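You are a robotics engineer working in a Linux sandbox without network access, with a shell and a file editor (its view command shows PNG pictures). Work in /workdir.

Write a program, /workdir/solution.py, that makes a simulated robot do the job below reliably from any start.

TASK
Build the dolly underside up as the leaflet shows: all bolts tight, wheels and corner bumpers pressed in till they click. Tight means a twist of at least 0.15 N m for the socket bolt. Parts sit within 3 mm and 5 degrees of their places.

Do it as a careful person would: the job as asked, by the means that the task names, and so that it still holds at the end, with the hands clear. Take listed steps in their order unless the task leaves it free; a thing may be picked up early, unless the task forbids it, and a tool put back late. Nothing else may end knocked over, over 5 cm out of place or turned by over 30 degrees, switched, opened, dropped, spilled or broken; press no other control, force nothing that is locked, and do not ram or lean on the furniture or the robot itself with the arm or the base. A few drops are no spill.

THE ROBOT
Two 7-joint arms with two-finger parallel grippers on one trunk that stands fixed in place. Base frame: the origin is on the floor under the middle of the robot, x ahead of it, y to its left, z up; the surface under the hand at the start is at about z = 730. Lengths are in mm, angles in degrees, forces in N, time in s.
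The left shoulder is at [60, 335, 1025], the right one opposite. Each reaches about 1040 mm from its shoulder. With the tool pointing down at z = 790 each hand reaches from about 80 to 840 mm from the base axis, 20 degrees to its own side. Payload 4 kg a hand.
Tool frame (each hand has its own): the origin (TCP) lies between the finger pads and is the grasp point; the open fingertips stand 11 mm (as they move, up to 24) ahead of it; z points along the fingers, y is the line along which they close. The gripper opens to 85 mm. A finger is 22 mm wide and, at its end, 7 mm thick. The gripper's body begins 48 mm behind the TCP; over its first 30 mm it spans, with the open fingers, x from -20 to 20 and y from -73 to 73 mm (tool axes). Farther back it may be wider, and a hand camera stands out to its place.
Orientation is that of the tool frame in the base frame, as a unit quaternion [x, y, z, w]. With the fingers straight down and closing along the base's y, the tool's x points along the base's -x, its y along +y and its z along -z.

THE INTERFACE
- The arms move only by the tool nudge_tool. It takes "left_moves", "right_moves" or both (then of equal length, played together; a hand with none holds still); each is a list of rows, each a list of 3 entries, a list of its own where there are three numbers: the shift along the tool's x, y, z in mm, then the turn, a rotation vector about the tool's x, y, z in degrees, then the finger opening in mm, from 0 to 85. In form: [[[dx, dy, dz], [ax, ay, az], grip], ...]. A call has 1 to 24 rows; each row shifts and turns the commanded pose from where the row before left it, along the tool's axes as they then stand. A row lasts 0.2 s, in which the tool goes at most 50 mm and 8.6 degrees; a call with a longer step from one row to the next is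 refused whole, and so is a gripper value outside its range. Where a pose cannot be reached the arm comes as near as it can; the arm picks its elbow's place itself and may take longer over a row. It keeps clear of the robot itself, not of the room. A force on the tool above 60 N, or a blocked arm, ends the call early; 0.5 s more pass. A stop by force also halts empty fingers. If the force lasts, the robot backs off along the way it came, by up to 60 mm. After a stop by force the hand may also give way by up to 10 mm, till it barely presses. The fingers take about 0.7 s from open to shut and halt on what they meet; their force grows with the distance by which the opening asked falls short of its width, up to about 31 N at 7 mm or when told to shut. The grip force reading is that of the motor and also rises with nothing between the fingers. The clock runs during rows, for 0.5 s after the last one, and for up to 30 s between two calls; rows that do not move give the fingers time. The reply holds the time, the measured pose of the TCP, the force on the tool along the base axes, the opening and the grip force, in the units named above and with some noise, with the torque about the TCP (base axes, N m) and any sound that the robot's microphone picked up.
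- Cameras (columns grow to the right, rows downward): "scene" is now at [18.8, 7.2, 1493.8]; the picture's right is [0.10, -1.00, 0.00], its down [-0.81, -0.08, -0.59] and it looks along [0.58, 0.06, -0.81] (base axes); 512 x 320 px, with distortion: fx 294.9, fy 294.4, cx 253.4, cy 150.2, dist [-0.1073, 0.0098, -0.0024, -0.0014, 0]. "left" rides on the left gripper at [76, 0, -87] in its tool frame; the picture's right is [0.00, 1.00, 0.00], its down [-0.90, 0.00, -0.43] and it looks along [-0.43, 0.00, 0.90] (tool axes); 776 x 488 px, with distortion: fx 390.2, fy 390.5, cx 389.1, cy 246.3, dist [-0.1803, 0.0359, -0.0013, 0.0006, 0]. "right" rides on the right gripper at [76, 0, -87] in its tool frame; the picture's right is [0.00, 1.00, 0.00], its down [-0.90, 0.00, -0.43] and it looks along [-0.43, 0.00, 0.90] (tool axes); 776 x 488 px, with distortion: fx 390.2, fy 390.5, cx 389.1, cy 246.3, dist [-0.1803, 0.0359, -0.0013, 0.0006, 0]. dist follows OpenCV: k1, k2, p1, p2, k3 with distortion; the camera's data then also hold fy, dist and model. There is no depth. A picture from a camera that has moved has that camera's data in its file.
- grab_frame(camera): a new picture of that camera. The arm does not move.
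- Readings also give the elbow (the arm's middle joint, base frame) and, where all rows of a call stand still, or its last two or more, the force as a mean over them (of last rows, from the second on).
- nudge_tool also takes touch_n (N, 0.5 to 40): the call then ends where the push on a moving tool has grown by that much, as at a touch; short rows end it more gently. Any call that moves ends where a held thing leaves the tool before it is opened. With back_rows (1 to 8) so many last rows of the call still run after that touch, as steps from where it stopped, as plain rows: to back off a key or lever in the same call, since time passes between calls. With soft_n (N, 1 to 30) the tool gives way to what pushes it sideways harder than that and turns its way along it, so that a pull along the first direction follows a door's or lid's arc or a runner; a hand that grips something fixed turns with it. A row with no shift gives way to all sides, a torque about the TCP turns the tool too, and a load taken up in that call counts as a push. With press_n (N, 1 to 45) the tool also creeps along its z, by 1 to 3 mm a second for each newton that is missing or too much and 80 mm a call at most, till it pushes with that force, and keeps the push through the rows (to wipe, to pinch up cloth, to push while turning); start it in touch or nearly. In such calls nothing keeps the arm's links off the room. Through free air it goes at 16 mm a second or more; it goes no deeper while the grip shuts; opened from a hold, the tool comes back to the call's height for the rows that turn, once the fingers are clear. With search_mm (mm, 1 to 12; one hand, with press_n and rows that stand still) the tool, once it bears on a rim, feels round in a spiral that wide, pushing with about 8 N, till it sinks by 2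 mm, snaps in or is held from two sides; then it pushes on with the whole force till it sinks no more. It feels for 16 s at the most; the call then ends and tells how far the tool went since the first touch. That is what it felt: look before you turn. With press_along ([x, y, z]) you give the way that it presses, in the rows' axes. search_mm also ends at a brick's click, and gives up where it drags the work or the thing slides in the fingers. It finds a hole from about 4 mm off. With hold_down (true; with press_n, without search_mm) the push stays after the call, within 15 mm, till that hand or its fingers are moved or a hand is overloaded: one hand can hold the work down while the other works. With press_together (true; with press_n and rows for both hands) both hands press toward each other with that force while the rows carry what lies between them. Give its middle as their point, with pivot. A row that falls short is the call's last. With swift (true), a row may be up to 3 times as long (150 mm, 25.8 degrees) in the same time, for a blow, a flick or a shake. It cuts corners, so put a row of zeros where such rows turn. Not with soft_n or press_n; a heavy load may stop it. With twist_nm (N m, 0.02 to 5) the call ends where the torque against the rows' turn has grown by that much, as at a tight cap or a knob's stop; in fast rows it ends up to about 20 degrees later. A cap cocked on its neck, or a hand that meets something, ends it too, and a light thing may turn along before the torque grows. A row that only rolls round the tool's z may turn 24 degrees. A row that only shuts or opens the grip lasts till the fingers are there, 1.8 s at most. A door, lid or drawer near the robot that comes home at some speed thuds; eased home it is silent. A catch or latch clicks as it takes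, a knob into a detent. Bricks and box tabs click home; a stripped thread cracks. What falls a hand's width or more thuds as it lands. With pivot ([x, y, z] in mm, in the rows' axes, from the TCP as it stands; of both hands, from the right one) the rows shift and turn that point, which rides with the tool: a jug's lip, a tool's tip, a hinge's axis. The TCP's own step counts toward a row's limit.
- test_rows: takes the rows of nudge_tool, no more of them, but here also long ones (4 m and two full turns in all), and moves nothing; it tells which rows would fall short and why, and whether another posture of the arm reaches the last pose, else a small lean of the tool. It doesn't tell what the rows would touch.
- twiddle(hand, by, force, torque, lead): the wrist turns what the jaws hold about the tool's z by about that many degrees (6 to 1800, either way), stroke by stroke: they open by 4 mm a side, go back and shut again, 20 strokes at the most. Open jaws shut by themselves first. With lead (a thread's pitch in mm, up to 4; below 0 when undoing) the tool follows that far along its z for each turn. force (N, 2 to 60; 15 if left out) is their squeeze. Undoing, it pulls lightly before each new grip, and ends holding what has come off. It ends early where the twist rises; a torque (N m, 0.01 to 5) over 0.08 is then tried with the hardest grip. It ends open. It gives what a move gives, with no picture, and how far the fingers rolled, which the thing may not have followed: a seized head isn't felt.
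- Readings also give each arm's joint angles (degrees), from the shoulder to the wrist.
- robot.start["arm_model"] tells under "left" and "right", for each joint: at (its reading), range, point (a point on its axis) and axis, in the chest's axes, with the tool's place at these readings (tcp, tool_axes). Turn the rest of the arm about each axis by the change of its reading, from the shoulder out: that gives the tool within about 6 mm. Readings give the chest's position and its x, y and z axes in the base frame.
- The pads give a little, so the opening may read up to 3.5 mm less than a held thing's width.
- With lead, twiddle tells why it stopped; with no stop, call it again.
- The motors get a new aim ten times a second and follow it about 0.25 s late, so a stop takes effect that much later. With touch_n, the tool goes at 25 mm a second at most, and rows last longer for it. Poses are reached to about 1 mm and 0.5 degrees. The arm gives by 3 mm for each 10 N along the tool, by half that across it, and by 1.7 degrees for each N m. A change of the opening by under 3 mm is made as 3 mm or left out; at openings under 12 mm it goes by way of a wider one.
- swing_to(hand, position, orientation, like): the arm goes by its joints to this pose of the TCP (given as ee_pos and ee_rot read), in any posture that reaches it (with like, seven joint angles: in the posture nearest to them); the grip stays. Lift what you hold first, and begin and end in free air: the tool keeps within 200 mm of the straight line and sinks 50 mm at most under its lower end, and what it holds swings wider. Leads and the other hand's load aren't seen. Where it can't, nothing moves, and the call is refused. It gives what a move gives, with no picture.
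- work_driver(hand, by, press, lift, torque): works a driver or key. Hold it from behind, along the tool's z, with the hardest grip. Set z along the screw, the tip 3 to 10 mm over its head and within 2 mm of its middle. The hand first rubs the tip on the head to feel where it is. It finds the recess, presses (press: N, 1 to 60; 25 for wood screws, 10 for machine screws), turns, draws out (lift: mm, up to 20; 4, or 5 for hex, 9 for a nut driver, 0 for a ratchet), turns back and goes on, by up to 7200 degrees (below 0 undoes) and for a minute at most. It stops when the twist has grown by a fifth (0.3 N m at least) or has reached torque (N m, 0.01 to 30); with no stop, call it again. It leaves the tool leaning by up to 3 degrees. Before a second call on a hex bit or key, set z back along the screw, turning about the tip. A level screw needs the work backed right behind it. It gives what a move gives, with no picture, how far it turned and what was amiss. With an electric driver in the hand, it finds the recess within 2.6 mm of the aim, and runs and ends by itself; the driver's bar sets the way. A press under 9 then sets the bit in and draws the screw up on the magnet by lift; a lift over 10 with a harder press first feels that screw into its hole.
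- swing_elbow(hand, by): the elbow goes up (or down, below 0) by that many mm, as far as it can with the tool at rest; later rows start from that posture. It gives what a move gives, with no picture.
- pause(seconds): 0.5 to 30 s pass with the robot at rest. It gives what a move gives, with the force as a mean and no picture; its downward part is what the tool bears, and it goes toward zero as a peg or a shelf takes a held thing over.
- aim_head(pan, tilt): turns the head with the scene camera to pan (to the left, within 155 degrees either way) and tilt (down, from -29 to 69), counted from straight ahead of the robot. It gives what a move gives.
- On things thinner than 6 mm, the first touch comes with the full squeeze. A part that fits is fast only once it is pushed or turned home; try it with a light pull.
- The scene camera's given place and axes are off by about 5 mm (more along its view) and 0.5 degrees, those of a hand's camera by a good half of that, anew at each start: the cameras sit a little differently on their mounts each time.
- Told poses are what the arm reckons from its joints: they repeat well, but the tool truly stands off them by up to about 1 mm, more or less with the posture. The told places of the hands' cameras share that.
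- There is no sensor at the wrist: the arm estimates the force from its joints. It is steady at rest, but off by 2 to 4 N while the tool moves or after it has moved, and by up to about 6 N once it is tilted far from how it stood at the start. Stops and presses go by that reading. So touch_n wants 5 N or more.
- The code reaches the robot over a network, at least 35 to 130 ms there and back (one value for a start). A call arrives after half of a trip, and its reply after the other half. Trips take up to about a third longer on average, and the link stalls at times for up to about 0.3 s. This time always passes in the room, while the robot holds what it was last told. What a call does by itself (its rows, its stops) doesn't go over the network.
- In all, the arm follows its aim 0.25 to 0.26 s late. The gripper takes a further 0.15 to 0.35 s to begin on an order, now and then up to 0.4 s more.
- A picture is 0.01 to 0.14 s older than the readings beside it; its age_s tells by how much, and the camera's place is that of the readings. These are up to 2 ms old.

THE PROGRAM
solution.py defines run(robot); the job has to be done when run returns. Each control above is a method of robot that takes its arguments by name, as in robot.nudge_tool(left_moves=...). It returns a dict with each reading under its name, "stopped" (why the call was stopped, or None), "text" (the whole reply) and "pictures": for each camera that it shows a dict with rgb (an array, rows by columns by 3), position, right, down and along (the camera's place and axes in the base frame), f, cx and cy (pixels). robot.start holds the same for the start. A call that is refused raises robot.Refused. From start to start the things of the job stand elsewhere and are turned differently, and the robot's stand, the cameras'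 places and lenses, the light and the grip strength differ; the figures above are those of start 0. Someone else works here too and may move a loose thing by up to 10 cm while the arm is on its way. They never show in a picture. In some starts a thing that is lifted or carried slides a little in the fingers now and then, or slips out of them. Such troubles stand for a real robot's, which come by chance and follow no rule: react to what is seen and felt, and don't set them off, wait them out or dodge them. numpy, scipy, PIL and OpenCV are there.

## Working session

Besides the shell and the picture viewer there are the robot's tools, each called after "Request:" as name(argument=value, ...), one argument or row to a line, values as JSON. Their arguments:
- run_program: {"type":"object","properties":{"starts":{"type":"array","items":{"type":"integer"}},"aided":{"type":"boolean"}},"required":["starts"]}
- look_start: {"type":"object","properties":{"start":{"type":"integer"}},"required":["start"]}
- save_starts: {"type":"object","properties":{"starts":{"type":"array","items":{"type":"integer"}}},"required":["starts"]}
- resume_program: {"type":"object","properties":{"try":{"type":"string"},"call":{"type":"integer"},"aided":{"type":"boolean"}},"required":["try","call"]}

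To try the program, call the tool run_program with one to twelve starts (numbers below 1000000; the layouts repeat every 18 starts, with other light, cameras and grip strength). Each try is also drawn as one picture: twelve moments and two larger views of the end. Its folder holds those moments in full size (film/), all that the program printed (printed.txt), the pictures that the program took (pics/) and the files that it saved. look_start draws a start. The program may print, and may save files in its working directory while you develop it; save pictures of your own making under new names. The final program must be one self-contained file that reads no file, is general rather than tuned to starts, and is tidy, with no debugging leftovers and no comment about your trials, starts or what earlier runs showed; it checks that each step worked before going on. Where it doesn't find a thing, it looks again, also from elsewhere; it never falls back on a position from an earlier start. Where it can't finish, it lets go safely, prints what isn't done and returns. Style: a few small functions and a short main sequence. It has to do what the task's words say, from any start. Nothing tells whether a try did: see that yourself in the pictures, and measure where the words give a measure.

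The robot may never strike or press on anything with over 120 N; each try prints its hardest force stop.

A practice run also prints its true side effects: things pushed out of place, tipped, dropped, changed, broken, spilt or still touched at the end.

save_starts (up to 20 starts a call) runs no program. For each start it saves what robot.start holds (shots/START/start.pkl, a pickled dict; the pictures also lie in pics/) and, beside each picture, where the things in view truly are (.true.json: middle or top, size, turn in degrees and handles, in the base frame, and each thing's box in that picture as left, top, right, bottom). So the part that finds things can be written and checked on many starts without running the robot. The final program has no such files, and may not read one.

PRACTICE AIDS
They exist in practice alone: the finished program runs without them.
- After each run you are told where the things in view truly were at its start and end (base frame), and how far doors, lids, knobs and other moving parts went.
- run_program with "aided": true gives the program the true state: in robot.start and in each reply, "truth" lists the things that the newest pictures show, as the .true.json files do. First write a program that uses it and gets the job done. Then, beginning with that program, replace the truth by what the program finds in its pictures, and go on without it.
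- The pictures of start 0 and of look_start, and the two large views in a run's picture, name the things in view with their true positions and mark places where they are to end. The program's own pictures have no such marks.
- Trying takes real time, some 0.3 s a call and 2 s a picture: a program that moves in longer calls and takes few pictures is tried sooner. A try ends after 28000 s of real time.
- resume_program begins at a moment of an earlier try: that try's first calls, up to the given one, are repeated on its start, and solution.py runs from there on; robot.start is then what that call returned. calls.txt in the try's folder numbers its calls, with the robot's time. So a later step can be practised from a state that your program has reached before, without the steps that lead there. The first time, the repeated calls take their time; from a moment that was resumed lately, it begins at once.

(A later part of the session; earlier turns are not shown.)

View /workdir/view/sheet0.png

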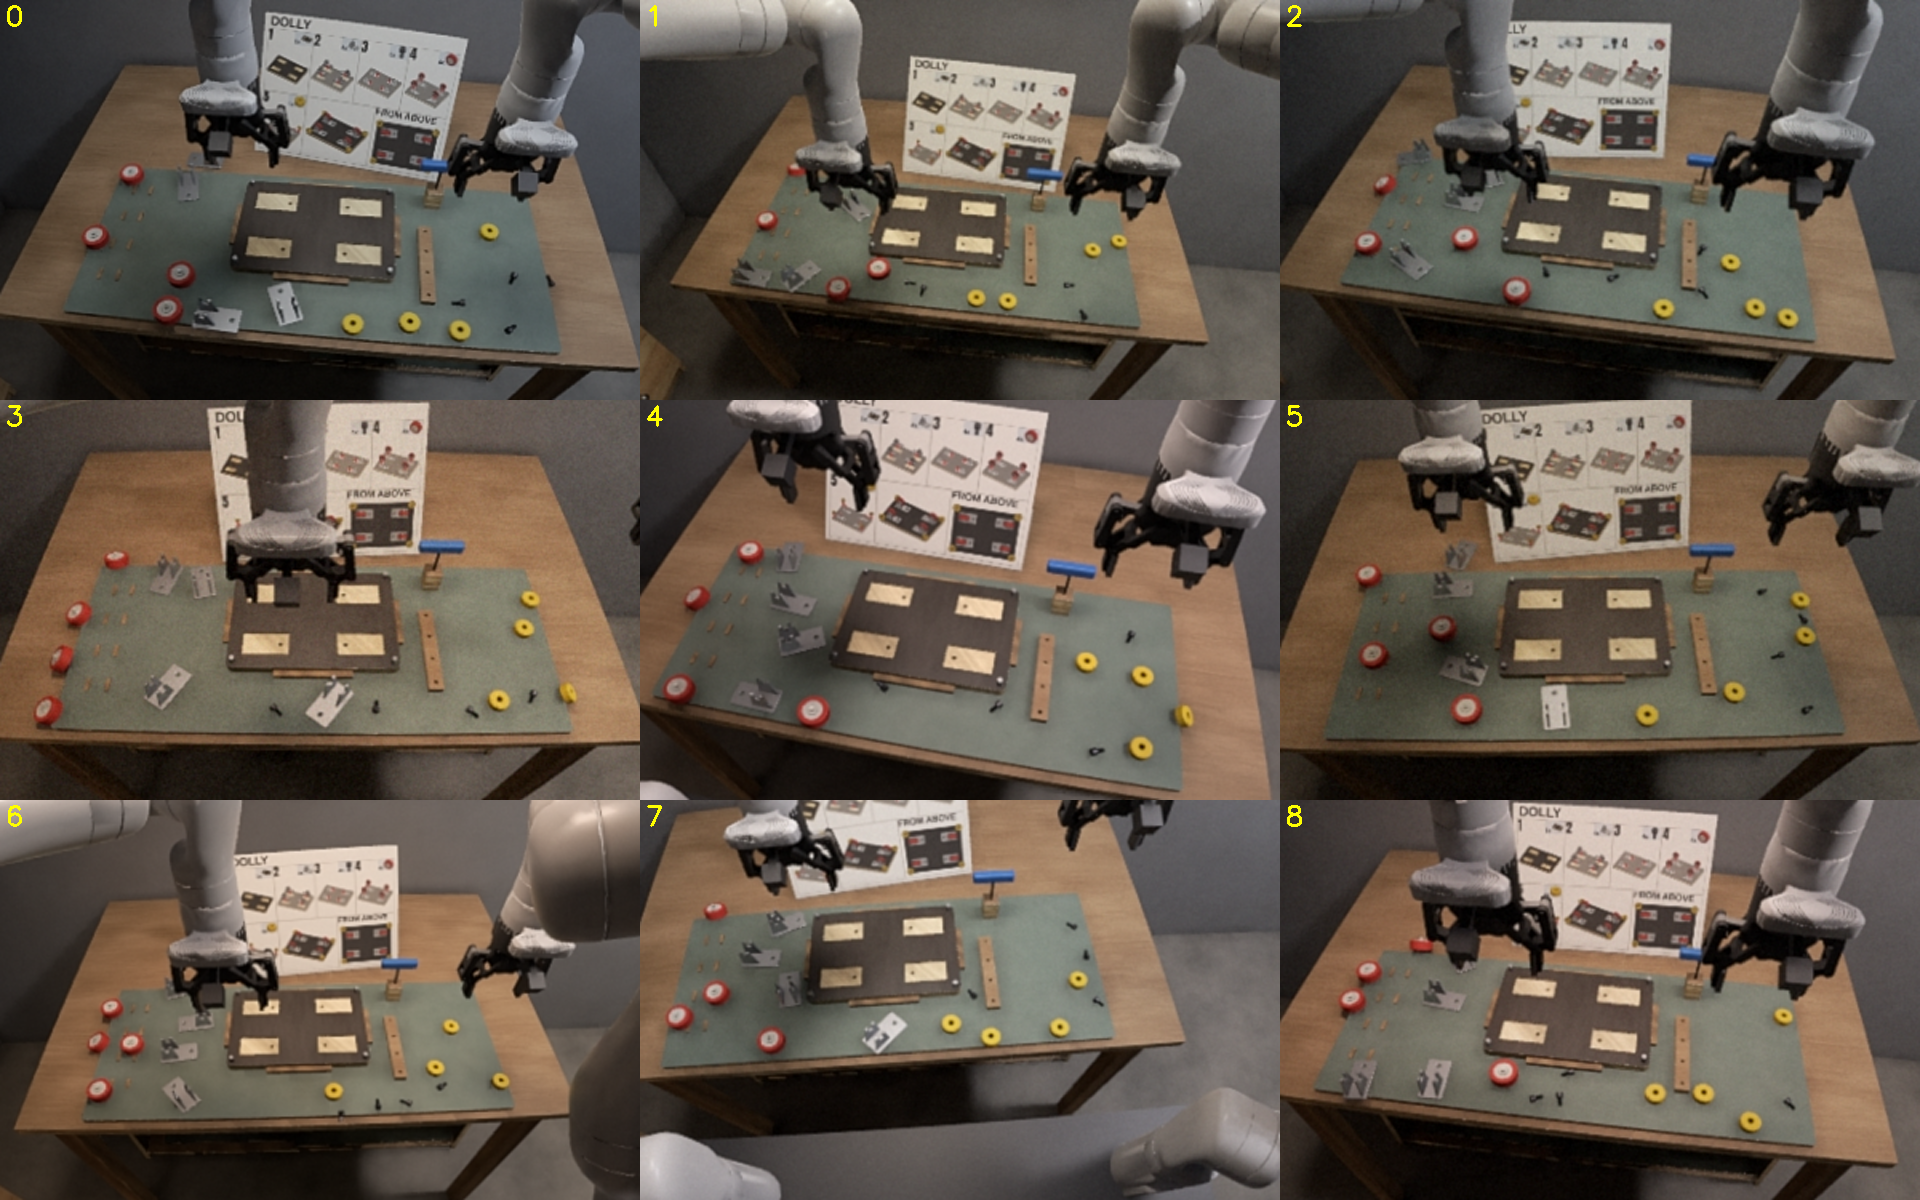

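View /workdir/view/sheet1.png

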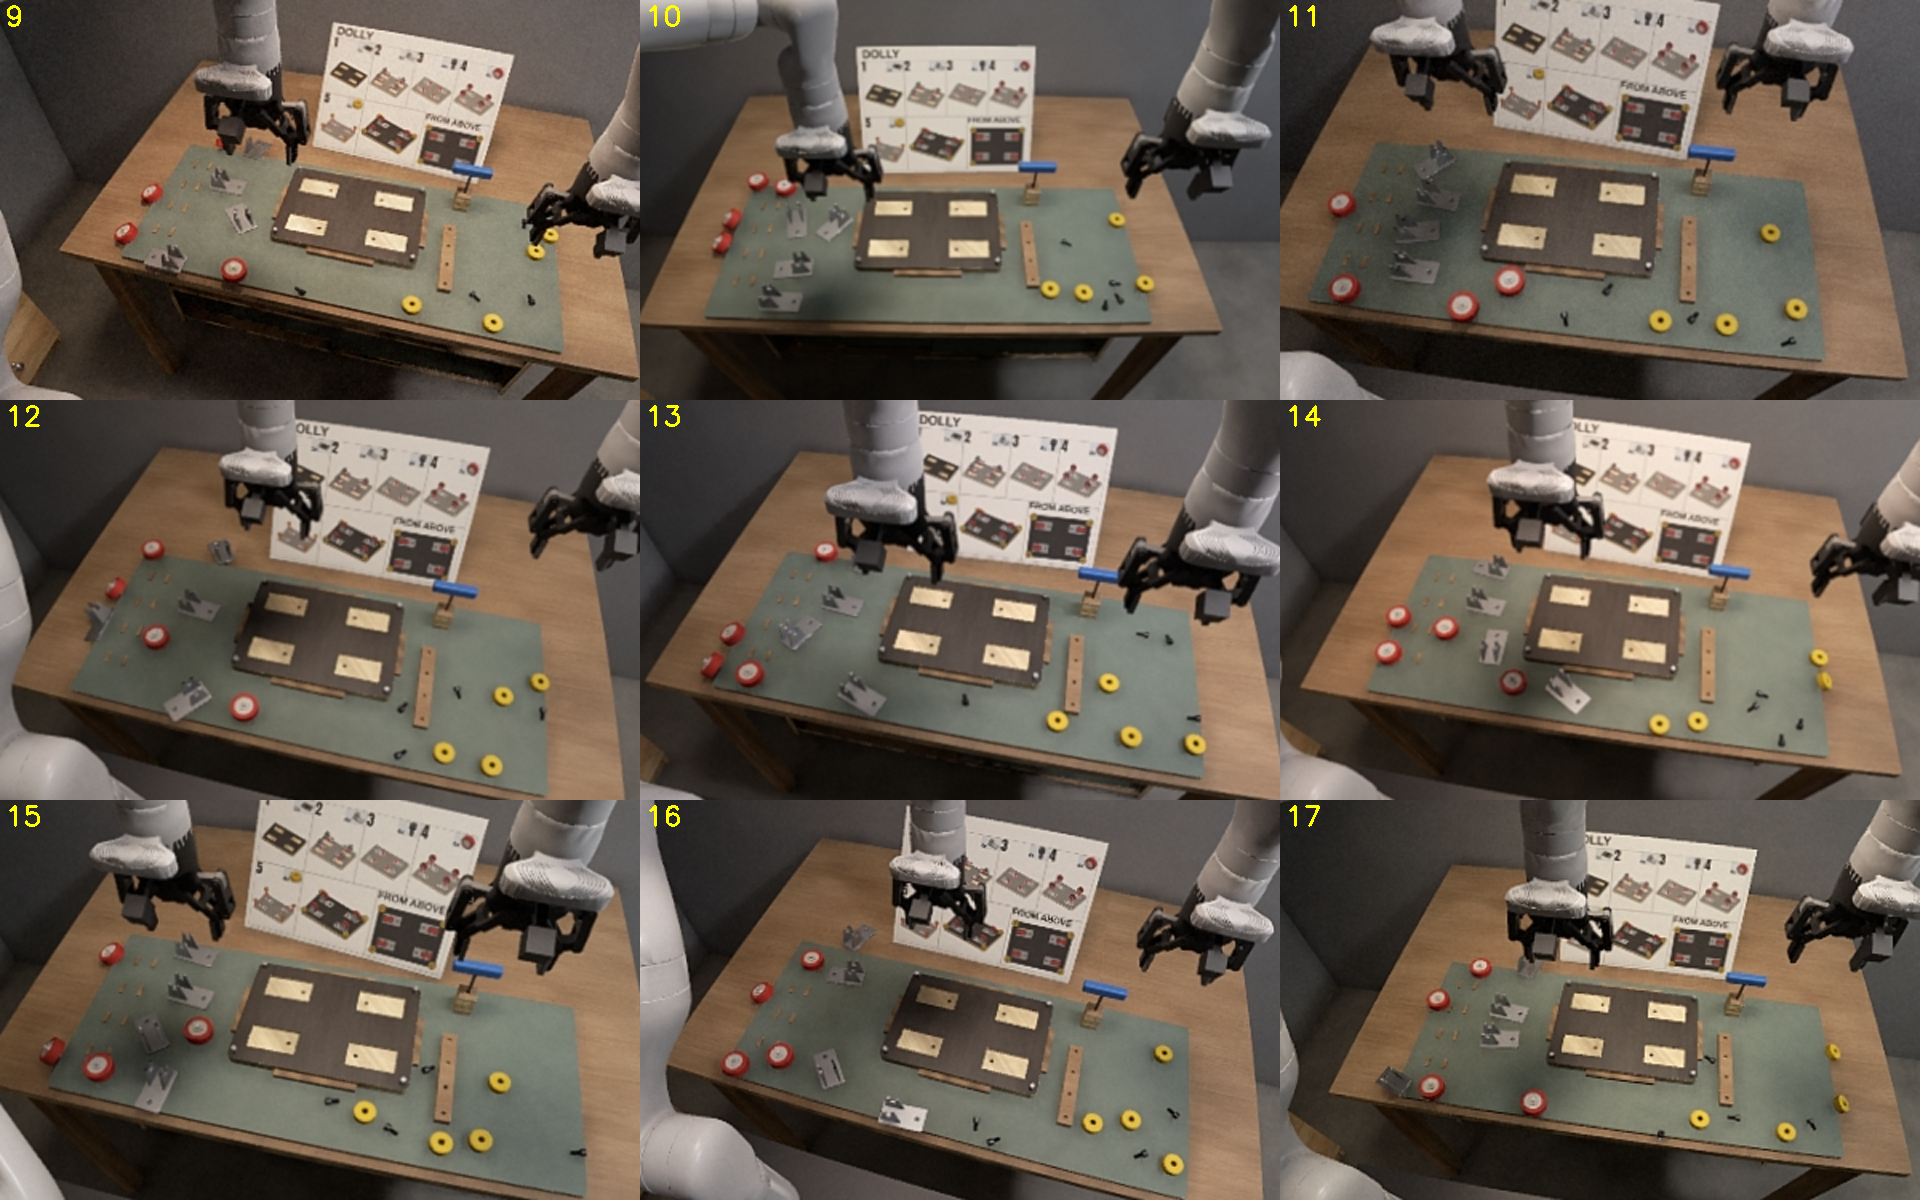

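```bash
cd /workdir; cat > dev/base0.py <<'E'
import numpy as np, cv2, pickle
from scipy.spatial.transform import Rotation as Rot
DOWN=np.diag([-1.,1,-1])
def Rz(a): return Rot.from_euler('z',a,degrees=True).as_matrix()
def Ry(a): return Rot.from_euler('y',a,degrees=True).as_matrix()
def Rx(a): return Rot.from_euler('x',a,degrees=True).as_matrix()
class H:
    def __init__(s,robot,name):
        s.r=robot; s.n=name; s.grip=85.; s.take(robot.start); s.grip=min(85,s.w)
    def take(s,d):
        s.d=d; s.p=np.array(d[s.n+'_ee_pos'],float); s.R=Rot.from_quat(d[s.n+'_ee_rot']).as_matrix()
        s.w=d[s.n+'_grip_width']; s.F=np.array(d[s.n+'_wrist_force']); s.q=np.array(d[s.n+'_joint angles']); return d
    def rows(s,p,R,step=45,turn=8,grip=None,p0=None,R0=None):
        p0=s.p if p0 is None else p0; R0=s.R if R0 is None else R0
        rv=Rot.from_matrix(R0.T@R).as_rotvec()
        n=int(max(1,np.ceil(np.linalg.norm(p-p0)/step),np.ceil(np.degrees(np.linalg.norm(rv))/turn)))
        out=[]; Rc=R0
        for i in range(n):
            out.append([(Rc.T@(p-p0)/n).tolist(),np.degrees(rv/n).tolist(),float(s.grip if grip is None else grip)])
            Rc=Rc@Rot.from_rotvec(rv/n).as_matrix()
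        return out
    def send(s,rows,**k):
        for i in range(0,len(rows),24):
            d=s.take(s.r.nudge_tool(**{s.n+'_moves':rows[i:i+24]},**k))
            if d['stopped']: print('STOP',d['stopped']); break
        return d
    def go(s,p=None,R=None,grip=None,step=45,turn=8,**k):
        p=s.p if p is None else np.array(p,float); R=s.R if R is None else R
        if grip is not None: s.grip=grip
        d=s.send(s.rows(p,R,step,turn),**k)
        print(s.n,'go',np.round(p,1),'err',np.round(s.p-p,1),round(np.degrees(Rot.from_matrix(s.R.T@R).magnitude()),2),'F',s.F,'w',s.w,'t',d['clock'],'q',s.q)
        return d
    def shut(s,g):
        s.grip=g; d=s.send([[[0,0,0],[0,0,0],float(g)]]); print('grip',g,s.w,d[s.n+'_grasp_force']); return d
    def look(s,name):
        d=s.take(s.r.grab_frame(camera=s.n))
        pickle.dump(d,open(name+'.pkl','wb'))
        return d
    def aim(s,target,dist,R,**k):
        "put camera at dist from target with tool orientation R"
        c=np.array(target,float)-dist*(R@np.array([-0.4304,0,0.9026]))
        return s.go(c-R@np.array([76,0,-87.]),R,**k)
E
cat > dev/e1.py <<'E'
def run(robot):
    L=H(robot,'left'); R=H(robot,'right')
    print([ (t['name'],t['centre']) for t in robot.start['truth']])
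    R.go([450,-350,1000],DOWN)
    d=L.go([560,60,980],DOWN@Ry(-35)); print(d['text']); print(d.keys())
    d=L.look('leaf0'); print(d['text']); print([ (t['name'],t['centre']) for t in d['truth']])
    L.go([640,60,900],DOWN@Ry(-40)); L.look('leaf1')
    L.go([660,120,900],DOWN@Ry(-40)); L.look('leaf2')
    L.go([660,-30,900],DOWN@Ry(-40)); L.look('leaf3')
    L.go([560,50,950],DOWN@Ry(25)); L.look('deck')
    L.aim([415,92,764],180,DOWN@Ry(25)); L.look('fork0')
    L.aim([415,92,764],170,DOWN); L.look('fork1')
    L.aim([373,207,764],170,DOWN); L.look('fork2')
    L.aim([449,289,764],170,DOWN); L.look('wheel0')
    R.aim([443,-220,747],160,DOWN); R.look('bolt0')
    R.aim([608,-296,750],160,DOWN); R.look('bump0')
    R.aim([680,-185,805],220,DOWN@Ry(-20)); R.look('key0')
E
cat dev/base0.py dev/e1.py > solution.py
```

```text
(no output)
```

Request:
run_program(
  starts=[0],
  aided=true,
)

```text
start 0: the program crashed; ended at 4 s after 3 calls; force stops 0; side effects: none; picture: runs/003_start0/film.png
truly, at the start (base frame, mm): castor fork middle [415.0, 92.0, 764.0], turned 24.0 degrees; castor fork middle [373.0, 207.0, 764.0], turned -92.0 degrees; castor fork middle [680.0, 336.0, 764.0], turned -165.0 degrees; castor fork middle [773.0, 322.0, 752.0], turned 87.0 degrees; socket bolt middle [510.0, -406.0, 741.0], turned -141.0 degrees; castor wheel middle [692.0, 465.0, 759.0], turned 12.0 degrees; corner bumper middle [385.0, -217.0, 750.0], turned 158.0 degrees; socket bolt middle [503.0, -329.0, 747.0], turned 99.0 degrees; castor wheel middle [518.0, 484.0, 759.0], turned 113.0 degrees; corner bumper middle [382.0, -31.0, 750.0], turned -9.0 degrees; socket bolt middle [399.0, -311.0, 747.0], turned 3.0 degrees; castor wheel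 middle [449.0, 289.0, 759.0], turned 3.0 degrees; corner bumper middle [608.0, -296.0, 750.0], turned 159.0 degrees; socket bolt middle [443.0, -220.0, 747.0], turned 39.0 degrees; castor wheel middle [374.0, 294.0, 759.0], turned -54.0 degrees; corner bumper middle [394.0, -130.0, 750.0], turned 83.0 degrees
truly, at the end (base frame, mm): castor fork middle [415.0, 92.0, 764.0], turned 24.0 degrees; castor fork middle [373.0, 207.0, 764.0], turned -92.0 degrees; castor fork middle [680.0, 336.0, 764.0], turned -165.0 degrees; castor fork middle [773.0, 322.0, 752.0], turned 87.0 degrees; socket bolt middle [510.0, -406.0, 741.0], turned -141.0 degrees; castor wheel middle [692.0, 465.0, 759.0], turned 12.0 degrees; corner bumper middle [385.0, -217.0, 750.0], turned 158.0 degrees; socket bolt middle [503.0, -329.0, 747.0], turned 99.0 degrees; castor wheel middle [518.0, 484.0, 759.0], turned 113.0 degrees; corner bumper middle [382.0, -31.0, 750.0], turned -9.0 degrees; socket bolt middle [399.0, -311.0, 747.0], turned 3.0 degrees; castor wheel middle [449.0, 289.0, 759.0], turned 3.0 degrees; corner bumper middle [608.0, -296.0, 750.0], turned 159.0 degrees; socket bolt middle [443.0, -220.0, 747.0], turned 39.0 degrees; castor wheel middle [374.0, 294.0, 759.0], turned -54.0 degrees; corner bumper middle [394.0, -130.0, 750.0], turned 83.0 degrees
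747.0]), ('castor wheel', [518.0, 484.0, 759.0]), ('corner bumper', [382.0, -31.0, 750.0]), ('socket bolt', [399.0, -311.0, 747.0]), ('castor wheel', [449.0, 289.0, 759.0]), ('corner bumper', [608.0, -296.0, 750.0]), ('socket bolt', [443.0, -220.0, 747.0]), ('castor wheel', [374.0, 294.0, 759.0]), ('corner bumper', [394.0, -130.0, 750.0])]
right go [ 450. -350. 1000.] err [-0.2 -0.1  0.1] 0.26 F [-0.3 -0.1  0.8] w 85.3 t 1.6 q [-43.4  22.5 -55.5  98.   19.5  69.7 163.1]
left go [560.  60. 980.] err [ 0.2  0.2 -0.1] 0.28 F [ 0.9  0.7 -2.2] w 85.3 t 3.4 q [ 25.7  24.2 -19.4 101.7  52.5  39.2 101. ]
clock: 3.4
left_ee_pos: [560.2, 60.2, 979.9]
left_ee_rot: [0.0, 0.953, -0.002, 0.302]
left_wrist_force: [0.9, 0.7, -2.2]
left_torque: [-0.07, 0.2, -0.05]
left_grip_width: 85.3
left_grasp_force: 0.2
left_joint angles: [25.7, 24.2, -19.4, 101.7, 52.5, 39.2, 101.0]
left_elbow: [216.0, 261.0, 1410.0]
right_ee_pos: [449.9, -349.9, 999.9]
right_ee_rot: [0.0, 1.0, 0.0, 0.001]
right_wrist_force: [-0.1, -0.1, -0.1]
right_torque: [0.08, 0.06, 0.09]
right_grip_width: 85.3
right_grasp_force: 0.1
right_joint angles: [-43.2, 22.6, -55.4, 98.0, 19.7, 69.8, 162.9]
right_elbow: [169.0, -442.9, 1414.9]
left joints allow a turn about the tool's z of: [80.0, -360.0]
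chest position: [-0.2, 0.0, 1025.0]
chest axes: [[1.0, 0.0, 0.0], [0.0, 1.0, 0.0], [0.0, 0.0, 1.0]]
head pan, tilt: [5.4, 54.0]
dict_keys(['stopped', 'text', 'clock', 'left_ee_pos', 'left_ee_rot', 'left_wrist_force', 'left_torque', 'left_grip_width', 'left_grasp_force', 'left_joint angles', 'left_elbow', 'right_ee_pos', 'right_ee_rot', 'right_wrist_force', 'right_torque', 'right_grip_width', 'right_grasp_force', 'right_joint angles', 'right_elbow', "left joints allow a turn about the tool's z of", 'chest position', 'chest axes', 'head pan, tilt', 'truth', 'pictures'])
Traceback (most recent call last):
  File "solution.py", line 48, in run
    d=L.look('leaf0'); print(d['text']); print([ (t['name'],t['centre']) for t in d['truth']])
  File "solution.py", line 36, in look
    d=s.take(s.r.grab_frame(camera=s.n))
  File "solution.py", line 11, in take
    s.d=d; s.p=np.array(d[s.n+'_ee_pos'],float); s.R=Rot.from_quat(d[s.n+'_ee_rot']).as_matrix()
                        ~^^^^^^^^^^^^^^^
KeyError: 'left_ee_pos'
```

```bash
cd /workdir; python3 - <<'E'
s=open('dev/base0.py').read()
s=s.replace("d=s.take(s.r.grab_frame(camera=s.n))\n","d=s.r.grab_frame(camera=s.n); d['pose']=(s.p,s.R,s.w)\n")
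open('dev/base0.py','w').write(s)
E
cat dev/base0.py dev/e1.py > solution.py; ls runs/003_start0; cat runs/003_start0/calls.txt
```

```text
calls.txt
film
film.png
pics
printed.txt
solution.py
1 1.6 s nudge_tool
2 3.4 s nudge_tool
3 3.5 s grab_frame
```

Request:
run_program(
  starts=[0],
  aided=true,
)

```text
start 0: the program ran to its end; ended at 23 s after 25 calls; force stops 0; side effects: none; picture: runs/004_start0/film.png
truly, at the start (base frame, mm): castor fork middle [415.0, 92.0, 764.0], turned 24.0 degrees; castor fork middle [373.0, 207.0, 764.0], turned -92.0 degrees; castor fork middle [680.0, 336.0, 764.0], turned -165.0 degrees; castor fork middle [773.0, 322.0, 752.0], turned 87.0 degrees; socket bolt middle [510.0, -406.0, 741.0], turned -141.0 degrees; castor wheel middle [692.0, 465.0, 759.0], turned 12.0 degrees; corner bumper middle [385.0, -217.0, 750.0], turned 158.0 degrees; socket bolt middle [503.0, -329.0, 747.0], turned 99.0 degrees; castor wheel middle [518.0, 484.0, 759.0], turned 113.0 degrees; corner bumper middle [382.0, -31.0, 750.0], turned -9.0 degrees; socket bolt middle [399.0, -311.0, 747.0], turned 3.0 degrees; castor wheel middle [449.0, 289.0, 759.0], turned 3.0 degrees; corner bumper middle [608.0, -296.0, 750.0], turned 159.0 degrees; socket bolt middle [443.0, -220.0, 747.0], turned 39.0 degrees; castor wheel middle [374.0, 294.0, 759.0], turned -54.0 degrees; corner bumper middle [394.0, -130.0, 750.0], turned 83.0 degrees
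truly, at the end (base frame, mm): castor fork middle [415.0, 92.0, 764.0], turned 24.0 degrees; castor fork middle [373.0, 207.0, 764.0], turned -92.0 degrees; castor fork middle [680.0, 336.0, 764.0], turned -165.0 degrees; castor fork middle [773.0, 322.0, 752.0], turned 87.0 degrees; socket bolt middle [510.0, -406.0, 741.0], turned -141.0 degrees; castor wheel middle [692.0, 465.0, 759.0], turned 12.0 degrees; corner bumper middle [385.0, -217.0, 750.0], turned 158.0 degrees; socket bolt middle [503.0, -329.0, 747.0], turned 99.0 degrees; castor wheel middle [518.0, 484.0, 759.0], turned 113.0 degrees; corner bumper middle [382.0, -31.0, 750.0], turned -9.0 degrees; socket bolt middle [399.0, -311.0, 747.0], turned 3.0 degrees; castor wheel middle [449.0, 289.0, 759.0], turned 3.0 degrees; corner bumper middle [608.0, -296.0, 750.0], turned 159.0 degrees; socket bolt middle [443.0, -220.0, 747.0], turned 39.0 degrees; castor wheel middle [374.0, 294.0, 759.0], turned -54.0 degrees; corner bumper middle [394.0, -130.0, 750.0], turned 83.0 degrees
e_rot', 'left_wrist_force', 'left_torque', 'left_grip_width', 'left_grasp_force', 'left_joint angles', 'left_elbow', 'right_ee_pos', 'right_ee_rot', 'right_wrist_force', 'right_torque', 'right_grip_width', 'right_grasp_force', 'right_joint angles', 'right_elbow', "left joints allow a turn about the tool's z of", 'chest position', 'chest axes', 'head pan, tilt', 'truth', 'pictures'])
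taken
[('castor fork', [415.0, 92.0, 764.0]), ('castor fork', [373.0, 207.0, 764.0]), ('castor fork', [680.0, 336.0, 764.0]), ('castor fork', [773.0, 322.0, 752.0]), ('socket bolt', [510.0, -406.0, 741.0]), ('castor wheel', [692.0, 465.0, 759.0]), ('corner bumper', [385.0, -217.0, 750.0]), ('socket bolt', [503.0, -329.0, 747.0]), ('castor wheel', [518.0, 484.0, 759.0]), ('corner bumper', [382.0, -31.0, 750.0]), ('socket bolt', [399.0, -311.0, 747.0]), ('castor wheel', [449.0, 289.0, 759.0]), ('corner bumper', [608.0, -296.0, 750.0]), ('socket bolt', [443.0, -220.0, 747.0]), ('castor wheel', [374.0, 294.0, 759.0]), ('corner bumper', [394.0, -130.0, 750.0])]
left go [640.  60. 900.] err [-0.3 -0.3 -1.3] 0.5 F [ 1.1 -1.  -2.4] w 85.3 t 4.8 q [ 30.6  36.6  -6.6 100.1  73.6  26.2  81.9]
left go [660. 120. 900.] err [ 0.  -0.6  0.7] 0.37 F [ 1.9 -1.  -1.5] w 85.3 t 6.0 q [ 24.1  35.   -4.9 102.8  76.4  20.1  84. ]
left go [660. -30. 900.] err [ 0.5  0.6 -0.8] 0.58 F [ 2.7 -1.5 -1.3] w 85.3 t 7.6 q [ 34.9  44.8 -12.3  83.2  64.2  38.5  90.7]
left go [560.  50. 950.] err [0.2 0.3 0.1] 0.18 F [ 0.3 -0.2  0. ] w 85.3 t 10.3 q [ 17.8  66.5 -38.6  22.4  20.6 116.4 144.4]
left go [445.6  92.  833. ] err [-0.5  0.  -0. ] 0.13 F [1.7 1.2 0.8] w 85.3 t 12.3 q [  4.1  56.3 -41.2  77.   19.   78.  135.8]
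left go [417.8  92.  830.4] err [ 0.7 -0.2 -0.5] 0.11 F [ 1.5 -0.5 -0.5] w 85.3 t 13.9 q [  9.1  38.5 -36.6 106.2  31.4  45.6 117.7]
left go [375.8 207.  830.4] err [-0.3  0.3  0.6] 0.16 F [ 1.  -0.2  1. ] w 85.3 t 15.4 q [ -8.   30.4 -39.1 123.1  32.2  36.7 126.2]
left go [451.8 289.  830.4] err [-0.4 -1.1  0.6] 0.0 F [ 0.6 -0.1 -1.3] w 85.3 t 17.5 q [-21.6  35.9 -39.6 113.   33.2  42.9 142.1]
right go [ 450.1 -220.   804.4] err [-0.3  0.  -0.6] 0.36 F [ 0.8 -0.4  1.3] w 85.3 t 19.4 q [-11.1  40.7 -39.4 111.8  38.4  41.7 128.4]
right go [ 615.1 -296.   807.4] err [-0.  -0.9  0.5] 0.53 F [-0.8 -0.2  1.5] w 85.3 t 21.2 q [-17.5  54.6 -40.3  79.2  37.2  60.2 150.3]
right go [ 624.3 -185.   903.5] err [-0.9  0.9 -0.1] 0.54 F [0.8 0.8 0.7] w 85.3 t 22.8 q [ -5.1  38.  -37.   93.   45.4  43.8 127.3]
```

```bash
cd /workdir; ls runs/004_start0 runs/004_start0/pics; cat > dev/show.py <<'E'
import sys,pickle,cv2,numpy as np
# show.py out scale rot files...
out,scale,rot=sys.argv[1],float(sys.argv[2]),int(sys.argv[3])
ims=[]
for f in sys.argv[4:]:
    if f.endswith('.pkl'):
        d=pickle.load(open(f,'rb')); im=list(d['pictures'].values())[0]['rgb'][:,:,::-1].copy()
    else: im=cv2.imread(f)
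    if rot: im=im[::-1,::-1].copy()
    im=cv2.resize(im,None,fx=scale,fy=scale,interpolation=cv2.INTER_CUBIC)
    cv2.putText(im,f.split('/')[-1],(5,20),0,0.6,(0,255,255),2)
    ims.append(im)
c=1 if len(ims)==1 else 2 if scale>=0.9 else 3 if scale>0.6 else 4
while len(ims)%c: ims.append(ims[0]*0)
cv2.imwrite(out,np.vstack([np.hstack(ims[i:i+c]) for i in range(0,len(ims),c)]))
E
cd runs/004_start0; python3 ../../dev/show.py ../../view/a.png 1.25 1 leaf0.pkl leaf1.pkl leaf2.pkl leaf3.pkl; python3 ../../dev/show.py ../../view/b.png 1.25 1 deck.pkl fork0.pkl fork1.pkl fork2.pkl;  python3 ../../dev/show.py ../../view/c.png 1.25 1 wheel0.pkl bolt0.pkl bump0.pkl key0.pkl
```

```text
runs/004_start0:
bolt0.pkl
bump0.pkl
calls.txt
deck.pkl
film
film.png
fork0.pkl
fork1.pkl
fork2.pkl
key0.pkl
leaf0.pkl
leaf1.pkl
leaf2.pkl
leaf3.pkl
pics
printed.txt
solution.py
wheel0.pkl

runs/004_start0/pics:
000_left.json
000_left.png
000_right.json
000_right.png
000_scene.json
000_scene.png
003_left.json
003_left.png
005_left.json
005_left.png
008_left.json
008_left.png
010_left.json
010_left.png
012_left.json
012_left.png
015_left.json
015_left.png
017_left.json
017_left.png
019_left.json
019_left.png
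022_left.json
022_left.png
024_right.json
024_right.png
026_right.json
026_right.png
029_right.json
029_right.png
```

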